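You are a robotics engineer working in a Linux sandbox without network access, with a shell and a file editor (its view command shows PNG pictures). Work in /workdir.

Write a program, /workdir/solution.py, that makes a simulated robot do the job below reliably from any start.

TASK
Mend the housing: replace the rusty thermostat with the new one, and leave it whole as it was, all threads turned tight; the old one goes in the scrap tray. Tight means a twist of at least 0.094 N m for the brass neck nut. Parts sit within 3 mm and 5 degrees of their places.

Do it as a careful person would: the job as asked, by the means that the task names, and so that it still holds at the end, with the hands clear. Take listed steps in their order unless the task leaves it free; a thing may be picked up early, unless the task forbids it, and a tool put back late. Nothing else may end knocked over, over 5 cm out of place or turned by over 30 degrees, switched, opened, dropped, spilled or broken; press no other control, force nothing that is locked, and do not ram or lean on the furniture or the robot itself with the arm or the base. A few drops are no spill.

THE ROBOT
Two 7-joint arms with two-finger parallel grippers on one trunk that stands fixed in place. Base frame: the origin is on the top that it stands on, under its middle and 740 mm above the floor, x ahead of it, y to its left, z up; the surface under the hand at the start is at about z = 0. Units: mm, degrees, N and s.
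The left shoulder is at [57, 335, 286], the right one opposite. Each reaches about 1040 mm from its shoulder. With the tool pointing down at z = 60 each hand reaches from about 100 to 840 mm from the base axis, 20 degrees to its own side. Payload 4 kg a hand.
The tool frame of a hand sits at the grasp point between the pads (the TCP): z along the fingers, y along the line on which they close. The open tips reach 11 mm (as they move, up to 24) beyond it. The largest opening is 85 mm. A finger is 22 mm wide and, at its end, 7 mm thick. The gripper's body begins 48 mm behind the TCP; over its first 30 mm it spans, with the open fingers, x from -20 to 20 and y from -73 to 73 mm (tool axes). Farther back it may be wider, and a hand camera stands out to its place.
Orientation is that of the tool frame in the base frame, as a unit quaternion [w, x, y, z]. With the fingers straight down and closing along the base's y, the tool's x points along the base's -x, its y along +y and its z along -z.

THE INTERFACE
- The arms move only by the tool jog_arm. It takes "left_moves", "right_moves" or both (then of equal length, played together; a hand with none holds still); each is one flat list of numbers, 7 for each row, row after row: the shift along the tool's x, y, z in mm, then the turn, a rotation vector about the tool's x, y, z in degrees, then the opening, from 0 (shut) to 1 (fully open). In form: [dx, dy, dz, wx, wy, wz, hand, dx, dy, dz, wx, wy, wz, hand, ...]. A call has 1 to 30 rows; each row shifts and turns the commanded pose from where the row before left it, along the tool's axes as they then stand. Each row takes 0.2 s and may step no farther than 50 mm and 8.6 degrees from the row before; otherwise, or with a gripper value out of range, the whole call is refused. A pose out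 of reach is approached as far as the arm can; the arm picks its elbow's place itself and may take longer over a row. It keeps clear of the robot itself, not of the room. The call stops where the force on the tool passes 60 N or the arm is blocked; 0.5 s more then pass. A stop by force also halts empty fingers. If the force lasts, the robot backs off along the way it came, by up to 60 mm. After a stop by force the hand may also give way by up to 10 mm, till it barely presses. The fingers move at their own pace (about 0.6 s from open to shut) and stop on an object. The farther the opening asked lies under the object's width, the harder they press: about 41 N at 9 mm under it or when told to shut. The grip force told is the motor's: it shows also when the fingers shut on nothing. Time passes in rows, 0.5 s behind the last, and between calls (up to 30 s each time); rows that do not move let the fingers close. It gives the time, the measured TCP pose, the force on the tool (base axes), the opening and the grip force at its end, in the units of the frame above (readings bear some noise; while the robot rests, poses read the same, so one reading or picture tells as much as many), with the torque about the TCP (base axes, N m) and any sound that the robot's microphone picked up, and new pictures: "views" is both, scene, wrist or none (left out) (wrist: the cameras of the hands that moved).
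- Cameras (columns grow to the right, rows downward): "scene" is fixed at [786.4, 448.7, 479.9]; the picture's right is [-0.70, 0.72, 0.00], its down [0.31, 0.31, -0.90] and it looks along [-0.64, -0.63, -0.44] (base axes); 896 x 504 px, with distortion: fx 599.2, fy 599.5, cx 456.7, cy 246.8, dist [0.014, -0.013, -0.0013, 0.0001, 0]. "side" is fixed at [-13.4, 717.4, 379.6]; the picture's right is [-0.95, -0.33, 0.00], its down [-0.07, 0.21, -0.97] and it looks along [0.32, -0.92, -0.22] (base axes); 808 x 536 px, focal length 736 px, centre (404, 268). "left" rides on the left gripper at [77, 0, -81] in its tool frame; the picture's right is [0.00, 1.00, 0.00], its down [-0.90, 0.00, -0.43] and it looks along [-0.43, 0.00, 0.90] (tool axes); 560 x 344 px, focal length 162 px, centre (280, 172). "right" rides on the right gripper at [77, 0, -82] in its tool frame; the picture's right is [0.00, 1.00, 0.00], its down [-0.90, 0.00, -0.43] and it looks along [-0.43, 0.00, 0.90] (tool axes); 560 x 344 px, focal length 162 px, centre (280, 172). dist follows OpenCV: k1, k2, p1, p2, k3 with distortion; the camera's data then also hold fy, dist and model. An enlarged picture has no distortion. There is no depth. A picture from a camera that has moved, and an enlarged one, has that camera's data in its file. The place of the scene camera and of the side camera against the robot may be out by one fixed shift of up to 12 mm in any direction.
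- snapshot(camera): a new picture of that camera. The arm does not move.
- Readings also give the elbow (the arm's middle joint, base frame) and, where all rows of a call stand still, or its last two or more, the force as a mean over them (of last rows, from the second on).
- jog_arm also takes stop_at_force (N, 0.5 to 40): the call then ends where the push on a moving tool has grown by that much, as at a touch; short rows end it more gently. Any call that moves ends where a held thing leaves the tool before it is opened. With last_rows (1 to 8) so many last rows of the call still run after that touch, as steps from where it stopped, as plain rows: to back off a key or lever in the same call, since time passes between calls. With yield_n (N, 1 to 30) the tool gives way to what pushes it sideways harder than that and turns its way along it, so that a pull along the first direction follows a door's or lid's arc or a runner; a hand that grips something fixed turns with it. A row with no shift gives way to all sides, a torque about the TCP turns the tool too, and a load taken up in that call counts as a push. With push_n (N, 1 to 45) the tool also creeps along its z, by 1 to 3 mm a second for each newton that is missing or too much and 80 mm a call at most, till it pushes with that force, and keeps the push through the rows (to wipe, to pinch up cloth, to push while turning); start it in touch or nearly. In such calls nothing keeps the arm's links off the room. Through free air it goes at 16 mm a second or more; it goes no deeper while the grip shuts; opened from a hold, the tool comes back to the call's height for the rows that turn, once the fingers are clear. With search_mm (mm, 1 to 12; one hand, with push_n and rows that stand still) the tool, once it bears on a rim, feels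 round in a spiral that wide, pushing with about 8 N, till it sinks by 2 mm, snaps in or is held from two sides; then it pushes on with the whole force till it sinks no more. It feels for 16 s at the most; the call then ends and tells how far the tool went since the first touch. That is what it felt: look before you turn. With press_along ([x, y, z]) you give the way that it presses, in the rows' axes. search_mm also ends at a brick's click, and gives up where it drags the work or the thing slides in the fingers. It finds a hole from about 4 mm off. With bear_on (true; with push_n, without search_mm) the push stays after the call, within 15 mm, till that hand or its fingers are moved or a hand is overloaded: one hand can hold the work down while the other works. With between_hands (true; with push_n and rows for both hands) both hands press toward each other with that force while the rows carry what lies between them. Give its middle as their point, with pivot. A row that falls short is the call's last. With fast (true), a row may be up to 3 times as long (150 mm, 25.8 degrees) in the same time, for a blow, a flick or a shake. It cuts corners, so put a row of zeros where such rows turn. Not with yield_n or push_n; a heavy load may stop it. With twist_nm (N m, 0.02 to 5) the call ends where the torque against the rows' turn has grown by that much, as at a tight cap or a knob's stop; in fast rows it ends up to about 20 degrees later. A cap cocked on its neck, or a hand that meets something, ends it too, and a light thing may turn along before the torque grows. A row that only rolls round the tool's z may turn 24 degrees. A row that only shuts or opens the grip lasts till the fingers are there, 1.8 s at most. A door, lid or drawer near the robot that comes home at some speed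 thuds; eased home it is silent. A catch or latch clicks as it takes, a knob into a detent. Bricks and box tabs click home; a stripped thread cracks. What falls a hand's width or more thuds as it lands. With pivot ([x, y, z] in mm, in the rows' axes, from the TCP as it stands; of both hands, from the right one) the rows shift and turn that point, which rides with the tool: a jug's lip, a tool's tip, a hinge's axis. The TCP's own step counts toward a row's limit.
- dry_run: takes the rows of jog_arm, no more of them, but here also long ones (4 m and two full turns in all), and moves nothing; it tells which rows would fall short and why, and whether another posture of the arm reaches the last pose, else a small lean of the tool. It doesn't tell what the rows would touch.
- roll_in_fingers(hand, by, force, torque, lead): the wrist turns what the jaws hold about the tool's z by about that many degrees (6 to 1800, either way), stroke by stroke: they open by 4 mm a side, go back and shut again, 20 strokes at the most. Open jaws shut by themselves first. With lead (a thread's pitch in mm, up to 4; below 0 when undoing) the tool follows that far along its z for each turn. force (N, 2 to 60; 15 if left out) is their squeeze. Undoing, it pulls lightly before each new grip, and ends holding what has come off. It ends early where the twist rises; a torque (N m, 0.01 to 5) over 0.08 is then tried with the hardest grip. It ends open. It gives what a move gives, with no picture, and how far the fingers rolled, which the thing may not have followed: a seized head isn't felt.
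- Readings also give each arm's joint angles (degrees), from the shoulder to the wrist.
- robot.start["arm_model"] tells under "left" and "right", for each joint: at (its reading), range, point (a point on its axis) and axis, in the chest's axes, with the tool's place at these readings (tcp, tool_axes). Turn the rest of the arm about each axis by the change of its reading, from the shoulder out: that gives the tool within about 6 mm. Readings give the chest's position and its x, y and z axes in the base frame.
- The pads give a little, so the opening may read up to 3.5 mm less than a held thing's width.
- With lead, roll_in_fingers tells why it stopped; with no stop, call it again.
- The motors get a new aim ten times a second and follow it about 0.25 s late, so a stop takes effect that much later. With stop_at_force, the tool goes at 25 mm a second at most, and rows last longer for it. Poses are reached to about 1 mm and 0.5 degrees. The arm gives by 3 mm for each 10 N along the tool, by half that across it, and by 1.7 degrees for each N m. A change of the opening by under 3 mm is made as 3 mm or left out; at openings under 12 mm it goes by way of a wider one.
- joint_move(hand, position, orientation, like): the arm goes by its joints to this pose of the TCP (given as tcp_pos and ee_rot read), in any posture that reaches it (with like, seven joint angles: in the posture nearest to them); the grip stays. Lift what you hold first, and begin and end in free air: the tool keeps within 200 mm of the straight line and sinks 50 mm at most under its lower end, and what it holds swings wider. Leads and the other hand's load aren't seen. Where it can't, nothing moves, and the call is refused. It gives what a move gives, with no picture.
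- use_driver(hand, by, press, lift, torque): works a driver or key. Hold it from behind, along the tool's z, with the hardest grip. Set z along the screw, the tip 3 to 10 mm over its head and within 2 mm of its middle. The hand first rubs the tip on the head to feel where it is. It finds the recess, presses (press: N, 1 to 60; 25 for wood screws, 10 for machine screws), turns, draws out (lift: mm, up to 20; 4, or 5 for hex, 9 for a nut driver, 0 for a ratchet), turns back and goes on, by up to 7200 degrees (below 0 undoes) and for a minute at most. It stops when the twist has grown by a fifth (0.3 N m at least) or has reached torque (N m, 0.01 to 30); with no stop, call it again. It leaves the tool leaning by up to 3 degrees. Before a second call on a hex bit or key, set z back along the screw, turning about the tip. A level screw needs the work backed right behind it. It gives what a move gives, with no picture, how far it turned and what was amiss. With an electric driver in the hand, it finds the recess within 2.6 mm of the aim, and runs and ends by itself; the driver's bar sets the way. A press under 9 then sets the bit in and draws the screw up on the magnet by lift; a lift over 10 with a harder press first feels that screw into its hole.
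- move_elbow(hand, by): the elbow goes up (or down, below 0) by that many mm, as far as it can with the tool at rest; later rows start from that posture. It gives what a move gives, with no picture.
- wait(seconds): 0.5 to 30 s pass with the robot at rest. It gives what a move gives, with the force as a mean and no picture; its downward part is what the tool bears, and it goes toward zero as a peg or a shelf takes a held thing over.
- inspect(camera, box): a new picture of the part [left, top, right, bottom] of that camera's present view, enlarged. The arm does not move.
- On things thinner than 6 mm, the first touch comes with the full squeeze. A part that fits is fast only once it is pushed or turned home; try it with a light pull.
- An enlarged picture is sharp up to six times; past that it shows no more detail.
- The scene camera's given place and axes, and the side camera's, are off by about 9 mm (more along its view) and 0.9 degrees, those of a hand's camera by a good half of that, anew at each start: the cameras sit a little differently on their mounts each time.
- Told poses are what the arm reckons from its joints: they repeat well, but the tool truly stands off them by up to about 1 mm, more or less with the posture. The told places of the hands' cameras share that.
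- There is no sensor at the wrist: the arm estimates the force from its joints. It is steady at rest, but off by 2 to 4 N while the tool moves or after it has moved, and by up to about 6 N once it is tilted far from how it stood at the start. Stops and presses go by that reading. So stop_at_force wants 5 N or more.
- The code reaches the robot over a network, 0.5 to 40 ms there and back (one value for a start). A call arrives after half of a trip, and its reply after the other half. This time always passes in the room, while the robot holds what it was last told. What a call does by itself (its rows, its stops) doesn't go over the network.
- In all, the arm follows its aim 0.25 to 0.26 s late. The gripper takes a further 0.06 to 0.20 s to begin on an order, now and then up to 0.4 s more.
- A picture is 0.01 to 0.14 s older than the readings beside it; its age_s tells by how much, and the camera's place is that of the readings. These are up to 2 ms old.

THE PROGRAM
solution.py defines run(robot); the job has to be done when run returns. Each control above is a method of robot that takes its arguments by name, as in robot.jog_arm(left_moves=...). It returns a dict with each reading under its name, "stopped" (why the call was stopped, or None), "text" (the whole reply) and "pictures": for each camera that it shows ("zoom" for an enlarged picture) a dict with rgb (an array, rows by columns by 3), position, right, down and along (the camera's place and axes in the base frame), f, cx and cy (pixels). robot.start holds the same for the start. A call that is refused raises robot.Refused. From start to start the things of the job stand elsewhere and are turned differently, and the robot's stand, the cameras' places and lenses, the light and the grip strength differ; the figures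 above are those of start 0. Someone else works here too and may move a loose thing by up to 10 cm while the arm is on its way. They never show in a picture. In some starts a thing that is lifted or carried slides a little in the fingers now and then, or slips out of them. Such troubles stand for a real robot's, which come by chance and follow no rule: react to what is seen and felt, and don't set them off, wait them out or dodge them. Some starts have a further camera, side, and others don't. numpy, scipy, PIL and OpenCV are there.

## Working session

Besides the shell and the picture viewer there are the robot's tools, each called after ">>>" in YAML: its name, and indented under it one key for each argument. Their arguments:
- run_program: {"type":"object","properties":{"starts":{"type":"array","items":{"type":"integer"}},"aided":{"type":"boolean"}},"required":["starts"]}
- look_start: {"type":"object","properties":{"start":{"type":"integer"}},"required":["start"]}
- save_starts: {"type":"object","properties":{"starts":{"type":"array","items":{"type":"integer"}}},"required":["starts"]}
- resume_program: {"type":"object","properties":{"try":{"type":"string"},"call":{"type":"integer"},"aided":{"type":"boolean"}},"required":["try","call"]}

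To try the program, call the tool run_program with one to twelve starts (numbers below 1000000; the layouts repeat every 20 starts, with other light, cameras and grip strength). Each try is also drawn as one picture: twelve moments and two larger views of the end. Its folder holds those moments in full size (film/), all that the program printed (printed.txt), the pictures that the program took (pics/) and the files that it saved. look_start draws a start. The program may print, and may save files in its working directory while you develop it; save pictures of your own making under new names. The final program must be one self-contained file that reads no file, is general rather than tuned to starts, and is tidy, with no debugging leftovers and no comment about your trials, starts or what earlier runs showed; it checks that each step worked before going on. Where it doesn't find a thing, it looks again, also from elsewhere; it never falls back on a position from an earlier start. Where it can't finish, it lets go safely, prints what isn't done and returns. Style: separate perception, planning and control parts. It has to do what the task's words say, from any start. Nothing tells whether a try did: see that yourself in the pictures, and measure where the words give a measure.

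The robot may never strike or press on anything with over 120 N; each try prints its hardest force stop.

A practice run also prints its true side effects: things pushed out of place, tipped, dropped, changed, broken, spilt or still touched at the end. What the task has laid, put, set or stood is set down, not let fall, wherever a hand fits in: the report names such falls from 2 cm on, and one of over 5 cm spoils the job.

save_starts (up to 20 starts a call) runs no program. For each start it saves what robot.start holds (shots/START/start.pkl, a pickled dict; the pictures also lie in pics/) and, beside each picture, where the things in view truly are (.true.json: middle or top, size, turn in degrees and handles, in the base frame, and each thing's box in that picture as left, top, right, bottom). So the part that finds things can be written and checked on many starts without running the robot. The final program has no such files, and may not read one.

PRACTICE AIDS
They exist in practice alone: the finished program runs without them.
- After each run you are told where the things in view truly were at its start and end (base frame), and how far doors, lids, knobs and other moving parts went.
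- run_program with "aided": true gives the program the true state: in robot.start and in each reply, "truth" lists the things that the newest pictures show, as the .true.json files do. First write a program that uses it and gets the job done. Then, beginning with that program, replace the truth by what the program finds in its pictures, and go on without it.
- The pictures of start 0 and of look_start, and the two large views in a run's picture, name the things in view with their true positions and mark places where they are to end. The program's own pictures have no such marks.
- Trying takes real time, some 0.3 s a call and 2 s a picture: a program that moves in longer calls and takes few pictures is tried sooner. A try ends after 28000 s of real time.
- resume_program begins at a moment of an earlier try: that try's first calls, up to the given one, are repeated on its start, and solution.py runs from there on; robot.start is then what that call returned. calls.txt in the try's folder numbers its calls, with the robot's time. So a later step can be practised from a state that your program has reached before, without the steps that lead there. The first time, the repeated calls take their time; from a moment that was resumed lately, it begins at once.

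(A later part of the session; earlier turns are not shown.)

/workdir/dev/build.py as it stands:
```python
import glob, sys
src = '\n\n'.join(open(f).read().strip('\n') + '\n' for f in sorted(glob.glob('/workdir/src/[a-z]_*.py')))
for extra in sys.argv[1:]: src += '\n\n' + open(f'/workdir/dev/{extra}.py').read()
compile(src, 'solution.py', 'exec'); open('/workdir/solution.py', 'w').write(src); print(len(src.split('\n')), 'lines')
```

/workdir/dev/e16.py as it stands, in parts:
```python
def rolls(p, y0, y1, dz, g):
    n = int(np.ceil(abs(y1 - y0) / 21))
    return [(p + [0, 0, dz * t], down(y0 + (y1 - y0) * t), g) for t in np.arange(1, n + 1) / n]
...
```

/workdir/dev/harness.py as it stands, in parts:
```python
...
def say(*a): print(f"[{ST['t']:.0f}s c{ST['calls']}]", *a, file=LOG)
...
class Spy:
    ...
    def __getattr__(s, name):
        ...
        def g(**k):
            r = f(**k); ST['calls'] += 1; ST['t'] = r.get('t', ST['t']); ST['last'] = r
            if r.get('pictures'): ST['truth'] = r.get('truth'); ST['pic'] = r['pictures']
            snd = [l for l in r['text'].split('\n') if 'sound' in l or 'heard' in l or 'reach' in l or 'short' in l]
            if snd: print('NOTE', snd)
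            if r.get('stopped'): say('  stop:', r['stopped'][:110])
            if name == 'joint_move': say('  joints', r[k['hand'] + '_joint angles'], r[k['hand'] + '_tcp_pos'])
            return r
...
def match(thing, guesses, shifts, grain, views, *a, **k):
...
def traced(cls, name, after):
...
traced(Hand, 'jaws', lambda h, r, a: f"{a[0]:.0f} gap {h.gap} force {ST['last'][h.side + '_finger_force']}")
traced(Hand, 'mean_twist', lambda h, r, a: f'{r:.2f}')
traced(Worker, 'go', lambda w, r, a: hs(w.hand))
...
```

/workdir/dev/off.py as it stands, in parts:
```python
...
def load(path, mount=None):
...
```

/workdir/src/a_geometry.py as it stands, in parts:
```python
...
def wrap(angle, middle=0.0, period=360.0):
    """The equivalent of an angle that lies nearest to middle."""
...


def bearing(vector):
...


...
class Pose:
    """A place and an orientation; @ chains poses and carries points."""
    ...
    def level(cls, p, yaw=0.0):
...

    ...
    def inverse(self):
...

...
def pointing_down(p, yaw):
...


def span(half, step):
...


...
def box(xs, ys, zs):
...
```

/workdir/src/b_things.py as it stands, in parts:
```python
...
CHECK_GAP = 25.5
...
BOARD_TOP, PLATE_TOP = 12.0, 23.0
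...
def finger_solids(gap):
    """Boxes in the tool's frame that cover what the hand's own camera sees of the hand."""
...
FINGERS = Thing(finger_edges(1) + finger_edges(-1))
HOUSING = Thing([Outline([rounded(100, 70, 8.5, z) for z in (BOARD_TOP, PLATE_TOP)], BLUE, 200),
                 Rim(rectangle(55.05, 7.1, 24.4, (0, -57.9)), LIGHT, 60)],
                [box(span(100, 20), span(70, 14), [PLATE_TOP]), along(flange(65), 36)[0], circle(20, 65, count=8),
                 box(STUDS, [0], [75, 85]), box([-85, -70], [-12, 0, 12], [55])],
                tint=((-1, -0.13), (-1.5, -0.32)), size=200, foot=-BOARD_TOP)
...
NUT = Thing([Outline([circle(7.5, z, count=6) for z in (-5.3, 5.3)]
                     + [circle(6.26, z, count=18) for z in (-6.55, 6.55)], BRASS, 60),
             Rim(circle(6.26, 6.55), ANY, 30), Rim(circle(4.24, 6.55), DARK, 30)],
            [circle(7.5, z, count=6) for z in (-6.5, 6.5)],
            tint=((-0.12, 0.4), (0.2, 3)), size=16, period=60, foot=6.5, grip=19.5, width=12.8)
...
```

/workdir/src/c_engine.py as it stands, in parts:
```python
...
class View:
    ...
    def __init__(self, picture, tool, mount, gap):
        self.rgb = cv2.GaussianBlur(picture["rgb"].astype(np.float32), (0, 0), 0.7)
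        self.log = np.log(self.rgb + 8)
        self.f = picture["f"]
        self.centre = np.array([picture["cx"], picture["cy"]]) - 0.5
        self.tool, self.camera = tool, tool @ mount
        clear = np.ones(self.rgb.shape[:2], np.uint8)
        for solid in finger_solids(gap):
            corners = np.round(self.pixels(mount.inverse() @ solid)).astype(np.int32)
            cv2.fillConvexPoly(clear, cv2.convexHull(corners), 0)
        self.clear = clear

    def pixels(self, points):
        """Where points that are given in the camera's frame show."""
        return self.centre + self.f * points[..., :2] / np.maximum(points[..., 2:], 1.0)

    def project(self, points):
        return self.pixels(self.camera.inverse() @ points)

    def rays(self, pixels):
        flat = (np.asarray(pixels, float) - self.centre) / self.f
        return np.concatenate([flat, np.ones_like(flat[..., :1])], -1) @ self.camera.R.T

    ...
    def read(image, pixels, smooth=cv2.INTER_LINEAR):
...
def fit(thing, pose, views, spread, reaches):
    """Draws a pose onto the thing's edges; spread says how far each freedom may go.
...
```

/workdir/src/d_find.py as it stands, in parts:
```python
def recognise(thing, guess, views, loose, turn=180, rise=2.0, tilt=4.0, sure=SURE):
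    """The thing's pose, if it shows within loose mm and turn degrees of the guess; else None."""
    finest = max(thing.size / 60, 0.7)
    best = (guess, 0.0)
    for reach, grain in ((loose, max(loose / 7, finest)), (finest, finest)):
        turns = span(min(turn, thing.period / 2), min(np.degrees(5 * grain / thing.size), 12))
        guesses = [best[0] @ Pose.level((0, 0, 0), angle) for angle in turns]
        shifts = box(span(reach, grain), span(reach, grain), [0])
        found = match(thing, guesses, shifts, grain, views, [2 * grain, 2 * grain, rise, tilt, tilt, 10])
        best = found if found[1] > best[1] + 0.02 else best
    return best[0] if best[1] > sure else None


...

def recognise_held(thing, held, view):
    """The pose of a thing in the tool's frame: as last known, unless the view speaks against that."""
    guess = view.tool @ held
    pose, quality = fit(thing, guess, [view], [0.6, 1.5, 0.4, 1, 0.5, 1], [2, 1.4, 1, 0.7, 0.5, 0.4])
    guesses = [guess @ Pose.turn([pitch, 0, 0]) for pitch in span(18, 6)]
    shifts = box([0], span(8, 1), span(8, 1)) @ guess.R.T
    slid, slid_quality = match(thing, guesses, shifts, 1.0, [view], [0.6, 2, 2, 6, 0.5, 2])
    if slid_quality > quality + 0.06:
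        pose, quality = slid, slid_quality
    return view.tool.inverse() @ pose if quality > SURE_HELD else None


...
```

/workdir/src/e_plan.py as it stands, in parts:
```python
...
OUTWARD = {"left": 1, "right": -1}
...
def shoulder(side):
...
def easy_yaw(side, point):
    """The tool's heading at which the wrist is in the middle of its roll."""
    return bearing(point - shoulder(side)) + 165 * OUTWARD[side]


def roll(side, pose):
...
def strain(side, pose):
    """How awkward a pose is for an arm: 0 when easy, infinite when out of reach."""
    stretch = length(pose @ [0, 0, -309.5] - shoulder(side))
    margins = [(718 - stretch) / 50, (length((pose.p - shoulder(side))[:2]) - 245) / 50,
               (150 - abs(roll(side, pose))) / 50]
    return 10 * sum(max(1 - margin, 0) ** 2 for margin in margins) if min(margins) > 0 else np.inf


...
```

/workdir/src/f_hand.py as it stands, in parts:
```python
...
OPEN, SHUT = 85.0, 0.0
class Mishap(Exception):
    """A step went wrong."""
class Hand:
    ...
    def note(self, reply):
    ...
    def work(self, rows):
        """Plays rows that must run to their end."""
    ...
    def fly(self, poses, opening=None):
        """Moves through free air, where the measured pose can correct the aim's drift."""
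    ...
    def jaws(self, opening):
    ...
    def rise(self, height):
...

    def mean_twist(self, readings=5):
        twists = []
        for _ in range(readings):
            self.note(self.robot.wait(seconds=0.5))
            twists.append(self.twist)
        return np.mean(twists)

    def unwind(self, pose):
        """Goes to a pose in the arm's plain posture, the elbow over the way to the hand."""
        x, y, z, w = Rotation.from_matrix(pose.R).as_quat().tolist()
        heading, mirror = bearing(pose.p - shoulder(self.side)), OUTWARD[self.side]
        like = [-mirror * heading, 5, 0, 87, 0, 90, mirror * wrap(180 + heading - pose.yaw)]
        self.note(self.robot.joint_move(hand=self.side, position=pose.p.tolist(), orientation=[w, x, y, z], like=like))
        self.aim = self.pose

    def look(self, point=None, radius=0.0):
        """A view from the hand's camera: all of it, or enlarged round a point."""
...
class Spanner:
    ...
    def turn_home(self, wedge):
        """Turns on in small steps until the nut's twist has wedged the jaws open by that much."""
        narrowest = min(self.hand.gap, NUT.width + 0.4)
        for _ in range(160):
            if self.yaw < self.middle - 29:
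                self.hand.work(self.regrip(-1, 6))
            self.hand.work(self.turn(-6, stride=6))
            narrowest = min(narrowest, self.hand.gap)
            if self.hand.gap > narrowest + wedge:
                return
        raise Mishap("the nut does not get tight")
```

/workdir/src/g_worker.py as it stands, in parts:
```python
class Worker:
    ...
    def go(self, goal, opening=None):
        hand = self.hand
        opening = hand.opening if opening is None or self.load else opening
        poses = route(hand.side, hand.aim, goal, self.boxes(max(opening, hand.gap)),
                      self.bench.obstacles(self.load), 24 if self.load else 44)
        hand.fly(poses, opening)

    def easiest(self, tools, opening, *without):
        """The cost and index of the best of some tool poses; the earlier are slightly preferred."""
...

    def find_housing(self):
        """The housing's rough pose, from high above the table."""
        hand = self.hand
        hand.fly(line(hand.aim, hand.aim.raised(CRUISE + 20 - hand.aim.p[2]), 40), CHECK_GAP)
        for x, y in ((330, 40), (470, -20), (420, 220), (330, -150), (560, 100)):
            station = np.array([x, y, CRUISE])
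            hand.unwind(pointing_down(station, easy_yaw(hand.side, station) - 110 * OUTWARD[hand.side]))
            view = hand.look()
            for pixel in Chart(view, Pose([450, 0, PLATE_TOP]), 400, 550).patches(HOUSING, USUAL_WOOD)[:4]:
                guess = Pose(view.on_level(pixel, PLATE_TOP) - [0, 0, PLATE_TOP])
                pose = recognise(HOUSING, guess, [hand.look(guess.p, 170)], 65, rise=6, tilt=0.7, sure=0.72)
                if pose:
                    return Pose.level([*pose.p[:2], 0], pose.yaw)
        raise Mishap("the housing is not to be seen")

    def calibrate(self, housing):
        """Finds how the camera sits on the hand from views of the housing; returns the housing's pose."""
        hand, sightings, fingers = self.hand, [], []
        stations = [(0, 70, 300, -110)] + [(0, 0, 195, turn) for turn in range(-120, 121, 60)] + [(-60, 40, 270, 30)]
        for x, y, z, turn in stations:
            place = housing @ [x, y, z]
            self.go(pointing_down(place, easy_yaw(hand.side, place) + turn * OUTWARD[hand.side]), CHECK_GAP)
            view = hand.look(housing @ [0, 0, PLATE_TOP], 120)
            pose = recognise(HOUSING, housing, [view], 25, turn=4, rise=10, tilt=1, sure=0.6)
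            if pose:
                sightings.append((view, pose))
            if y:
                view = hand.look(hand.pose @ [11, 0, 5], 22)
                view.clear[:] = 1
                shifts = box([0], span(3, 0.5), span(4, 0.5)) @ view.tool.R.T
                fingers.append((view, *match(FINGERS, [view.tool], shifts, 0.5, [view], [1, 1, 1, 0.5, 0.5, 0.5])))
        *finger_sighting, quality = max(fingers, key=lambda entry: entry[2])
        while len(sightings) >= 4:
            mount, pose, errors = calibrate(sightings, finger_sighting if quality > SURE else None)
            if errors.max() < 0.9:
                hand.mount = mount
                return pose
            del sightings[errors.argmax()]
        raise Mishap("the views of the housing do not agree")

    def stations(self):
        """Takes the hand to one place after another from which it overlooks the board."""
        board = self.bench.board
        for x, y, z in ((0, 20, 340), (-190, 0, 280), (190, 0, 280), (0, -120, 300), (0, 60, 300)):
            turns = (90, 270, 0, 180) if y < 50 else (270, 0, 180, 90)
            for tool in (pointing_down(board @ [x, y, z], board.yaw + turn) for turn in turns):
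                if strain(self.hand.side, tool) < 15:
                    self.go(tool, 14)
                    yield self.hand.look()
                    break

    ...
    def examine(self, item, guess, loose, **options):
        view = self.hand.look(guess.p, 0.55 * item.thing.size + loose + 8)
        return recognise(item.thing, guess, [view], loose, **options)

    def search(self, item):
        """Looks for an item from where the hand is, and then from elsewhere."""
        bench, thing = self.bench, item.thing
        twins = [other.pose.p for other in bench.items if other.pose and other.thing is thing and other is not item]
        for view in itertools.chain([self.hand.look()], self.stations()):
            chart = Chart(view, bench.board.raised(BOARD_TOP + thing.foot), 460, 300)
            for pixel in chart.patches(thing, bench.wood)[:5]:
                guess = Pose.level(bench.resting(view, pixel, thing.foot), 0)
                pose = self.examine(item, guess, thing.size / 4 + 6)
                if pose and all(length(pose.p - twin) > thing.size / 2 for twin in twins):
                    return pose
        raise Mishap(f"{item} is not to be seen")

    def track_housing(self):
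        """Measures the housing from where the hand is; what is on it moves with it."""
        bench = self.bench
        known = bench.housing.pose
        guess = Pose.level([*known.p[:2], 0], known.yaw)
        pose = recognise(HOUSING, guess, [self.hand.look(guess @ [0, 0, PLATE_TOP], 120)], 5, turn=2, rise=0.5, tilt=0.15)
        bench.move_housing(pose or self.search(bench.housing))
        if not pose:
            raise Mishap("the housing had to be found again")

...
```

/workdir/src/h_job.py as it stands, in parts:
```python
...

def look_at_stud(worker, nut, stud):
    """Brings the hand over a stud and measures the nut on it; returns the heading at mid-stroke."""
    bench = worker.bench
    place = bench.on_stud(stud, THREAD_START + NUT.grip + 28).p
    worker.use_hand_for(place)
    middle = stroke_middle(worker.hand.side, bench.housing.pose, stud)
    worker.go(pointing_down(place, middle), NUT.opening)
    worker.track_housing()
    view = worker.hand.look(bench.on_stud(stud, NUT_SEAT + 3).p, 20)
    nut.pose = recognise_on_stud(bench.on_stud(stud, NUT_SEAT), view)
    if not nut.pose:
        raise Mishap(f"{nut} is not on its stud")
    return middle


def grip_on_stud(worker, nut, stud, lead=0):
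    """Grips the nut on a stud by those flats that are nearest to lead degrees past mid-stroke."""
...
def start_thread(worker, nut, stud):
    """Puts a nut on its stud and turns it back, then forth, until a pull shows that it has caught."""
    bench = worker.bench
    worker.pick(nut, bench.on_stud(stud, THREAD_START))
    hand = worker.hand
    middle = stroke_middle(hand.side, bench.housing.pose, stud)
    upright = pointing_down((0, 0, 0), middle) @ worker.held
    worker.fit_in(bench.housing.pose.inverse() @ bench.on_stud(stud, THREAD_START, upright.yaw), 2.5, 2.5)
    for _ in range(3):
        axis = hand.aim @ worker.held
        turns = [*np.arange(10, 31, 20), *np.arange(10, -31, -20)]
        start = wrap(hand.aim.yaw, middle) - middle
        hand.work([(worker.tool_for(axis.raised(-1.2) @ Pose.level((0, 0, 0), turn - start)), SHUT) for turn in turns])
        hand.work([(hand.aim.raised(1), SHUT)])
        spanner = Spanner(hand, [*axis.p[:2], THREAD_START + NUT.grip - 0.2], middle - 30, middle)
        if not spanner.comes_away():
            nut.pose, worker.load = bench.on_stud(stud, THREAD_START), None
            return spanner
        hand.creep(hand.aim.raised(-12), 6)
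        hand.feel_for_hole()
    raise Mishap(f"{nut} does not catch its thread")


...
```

View /workdir/dev/m.png

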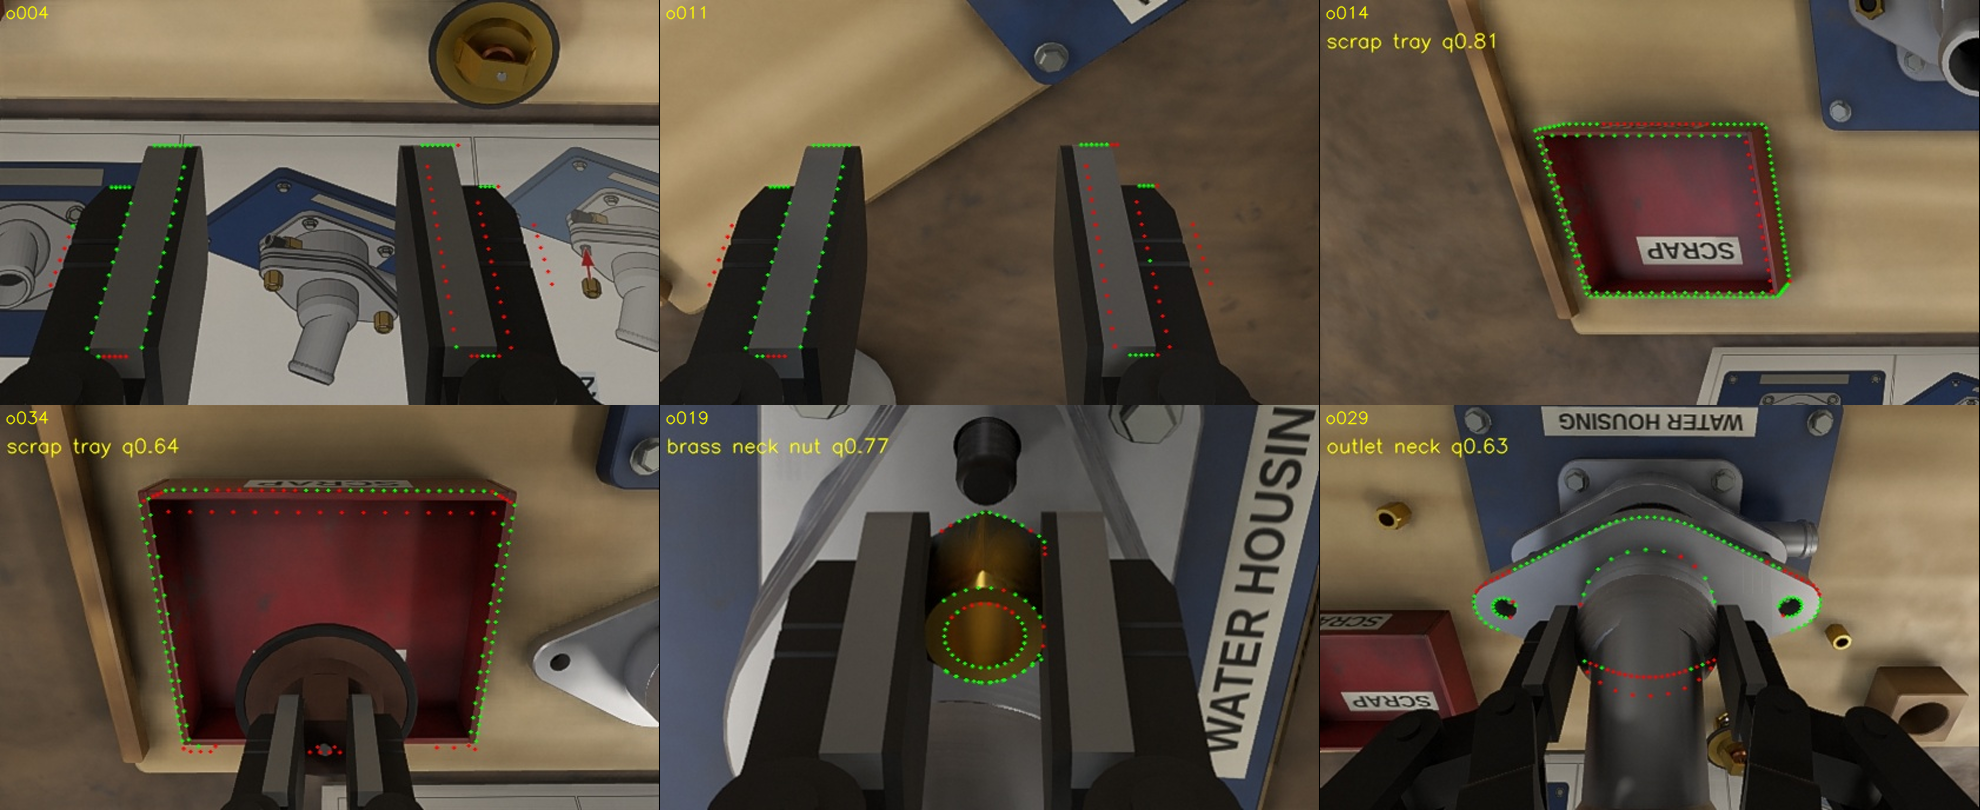

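```bash
cd /workdir && cat > dev/ed.py <<'EOF'
def sub(name, old, new, count=1):
    p = f'/workdir/{name}'; s = open(p).read()
    assert s.count(old) >= 1, (name, old[:60]); assert count == 0 or s.count(old) == count, (name, s.count(old), old[:60])
    open(p, 'w').write(s.replace(old, new))
def between(name, start, end, new):
    p = f'/workdir/{name}'; s = open(p).read(); i = s.index(start); j = s.index(end, i + 1) if end else len(s)
    open(p, 'w').write(s[:i] + new + s[j:])
EOF
python - <<'EOF'
import sys; sys.path.insert(0, '/workdir/dev')
from ed import *
between('src/g_worker.py', "    def calibrate(self", "    def stations(", '''    def calibrate(self, housing):
        """Finds how the camera sits on the hand, from the housing and the fingers; returns the housing's pose."""
        hand, sightings = self.hand, []
        stations = [(0, 70, 300, -110)] + [(0, 0, 195, turn) for turn in range(-120, 121, 60)] + [(-60, 40, 270, 30)]
        for x, y, z, turn in stations:
            place = housing @ [x, y, z]
            self.go(pointing_down(place, easy_yaw(hand.side, place) + turn * OUTWARD[hand.side]), CHECK_GAP)
            view = hand.look(housing @ [0, 0, PLATE_TOP], 120)
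            pose = recognise(HOUSING, housing, [view], 25, turn=4, rise=10, tilt=1, sure=0.6)
            if pose:
                sightings.append((view, pose))
        while len(sightings) >= 4:
            mount, housing, errors = calibrate(sightings)
            if errors.max() < 0.9:
                hand.mount = mount
                view = hand.look(hand.pose @ [11, 0, 5], 22)
                fingers = recognise_fingers(view)
                if fingers:
                    hand.mount, housing, _ = calibrate(sightings, (view, fingers))
                return housing
            del sightings[errors.argmax()]
        raise Mishap("the views of the housing do not agree")

''')
sub('src/d_find.py', '''def recognise_held(''', '''def recognise_fingers(view):
    """The tool's pose as the look of its own fingers tells it; else None."""
    view.clear[:] = 1
    shifts = box([0], span(3, 0.5), span(4, 0.5)) @ view.tool.R.T
    pose, quality = match(FINGERS, [view.tool], shifts, 0.5, [view], [1, 1, 1, 0.5, 0.5, 0.5])
    return pose if quality > 0.75 else None


def recognise_held(''')
sub('src/d_find.py', "    best = (guess, 0.0)\n", "    best = fit(thing, guess, views, [2, 2, rise, tilt, tilt, 3], [3, 2, 1.4, 1, 0.7, 0.5, 0.4])\n")
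sub('src/d_find.py', '''        guesses = [best[0] @ Pose.level((0, 0, 0), angle) for angle in turns]
''', '''        guesses = [guess @ Pose.level((0, 0, 0), angle) for angle in turns]
''')
sub('src/d_find.py', '''        best = found if found[1] > best[1] + 0.02 else best
''', '''        best = found if found[1] > best[1] + 0.02 else best
        guess = best[0]
''')
between('src/c_engine.py', "        clear = np.ones(", "    def pixels(", '''        self.clear = np.ones(self.rgb.shape[:2], np.uint8)
        for solid in finger_solids(gap):
            self.hide(solid)

    def hide(self, solid):
        """Notes that a convex solid, given in the tool's frame, covers part of the picture."""
        corners = np.round(self.project(self.tool @ solid)).astype(np.int32)
        cv2.fillConvexPoly(self.clear, cv2.convexHull(corners), 0)

''')
between('src/c_engine.py', "    def pixels(", "    def rays(", '''    def project(self, points):
        seen = self.camera.inverse() @ points
        return self.centre + self.f * seen[..., :2] / np.maximum(seen[..., 2:], 1.0)

''')
sub('src/g_worker.py', '''    def find_housing(self):''', '''    def look_past_load(self, point=None, radius=0.0):
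        view = self.hand.look(point, radius)
        if self.load:
            view.hide(self.held @ self.load.thing.bulk)
        return view

    def find_housing(self):''')
sub('src/g_worker.py', "yield self.hand.look()", "yield self.look_past_load()")
sub('src/g_worker.py', "view = self.hand.look(guess.p, 0.55", "view = self.look_past_load(guess.p, 0.55")
sub('src/g_worker.py', "[self.hand.look()], self.stations()", "[self.look_past_load()], self.stations()")
sub('src/g_worker.py', '''        pose = recognise(HOUSING, guess, [self.hand.look(guess @ [0, 0, PLATE_TOP], 120)], 5, turn=2, rise=0.5, tilt=0.15)
''', '''        view = self.look_past_load(guess @ [0, 0, PLATE_TOP], 120)
        pose = recognise(HOUSING, guess, [view], 5, turn=2, rise=0.7, tilt=0.15)
''')
sub('src/g_worker.py', '''        hand.fly(poses, opening)
''', '''        hand.fly(poses, opening)
        hand.lift_elbow()
''')
sub('src/f_hand.py', '''    def unwind(self''', '''    def lift_elbow(self):
        """Undoes the sideways swing that the elbow gathers as the wrist rolls."""
        if abs(self.joints[2]) > 22:
            self.note(self.robot.move_elbow(hand=self.side, by=200))

    def unwind(self''')
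between('src/f_hand.py', "    def mean_twist(", "    def lift_elbow(", "")
sub('src/f_hand.py', '''        raise Mishap("the nut does not get tight")
''', '''        raise Mishap("the nut does not get tight")

    def holding_twist(self):
        """The twist that the nut withstands: what short turns take with the jaws shut, less with them open."""
        means = []
        for opening in (SHUT, NUT.opening):
            self.hand.jaws(opening)
            twists = []
            for _ in range(8):
                self.hand.work(self.turn(6, opening, 6) + self.turn(-6, opening, 6))
                twists.append(self.hand.twist)
            means.append(np.mean(twists))
        return means[0] - means[1]
''')
between('src/h_job.py', "    hand = worker.hand\n    spanner = grip_on_stud(worker, nut, stud, lead=15)", "    look_at_stud(worker, nut, stud)\n    print", '''    spanner = grip_on_stud(worker, nut, stud, lead=10)
    spanner.turn_home(0.8)
    twist = spanner.holding_twist()
    worker.hand.rise(35)
''')
sub('src/e_plan.py', "    return bearing(point - shoulder(side)) + 165 * OUTWARD[side]", "    return bearing(point - shoulder(side)) + 180")
sub('src/e_plan.py', "(150 - abs(roll(side, pose))) / 50", "(155 - abs(roll(side, pose))) / 50")
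sub('src/g_worker.py', "easy_yaw(hand.side, station) - 110 * OUTWARD[hand.side]", "easy_yaw(hand.side, station) - 125 * OUTWARD[hand.side]")
sub('src/f_hand.py', "mirror * wrap(180 + heading - pose.yaw)]", "-mirror * roll(self.side, pose)]")
sub('dev/harness.py', "traced(Hand, 'mean_twist', lambda h, r, a: f'{r:.2f}')", "traced(Spanner, 'holding_twist', lambda h, r, a: f'{r:.2f}')")
sub('dev/harness.py', "if name == 'joint_move': say('  joints',", "if name in ('joint_move', 'move_elbow'): say('  joints',")
EOF
python dev/build.py harness; cat > dev/lg.sh <<'EOF'
#!/bin/bash
# lg.sh run_dir [from_pattern] [lines]
grep -v "stop: stopped in row.*force on the tool changed" /workdir/runs/$1/log.txt | grep -v "comes_away False" | sed 's/truetilt/tt/; s/  */ /g' | grep -A${3:-400} -m1 -- "${2:-=====}" | cut -c1-${4:-170}
EOF
chmod +x dev/lg.sh
```

```text
1438 lines
```

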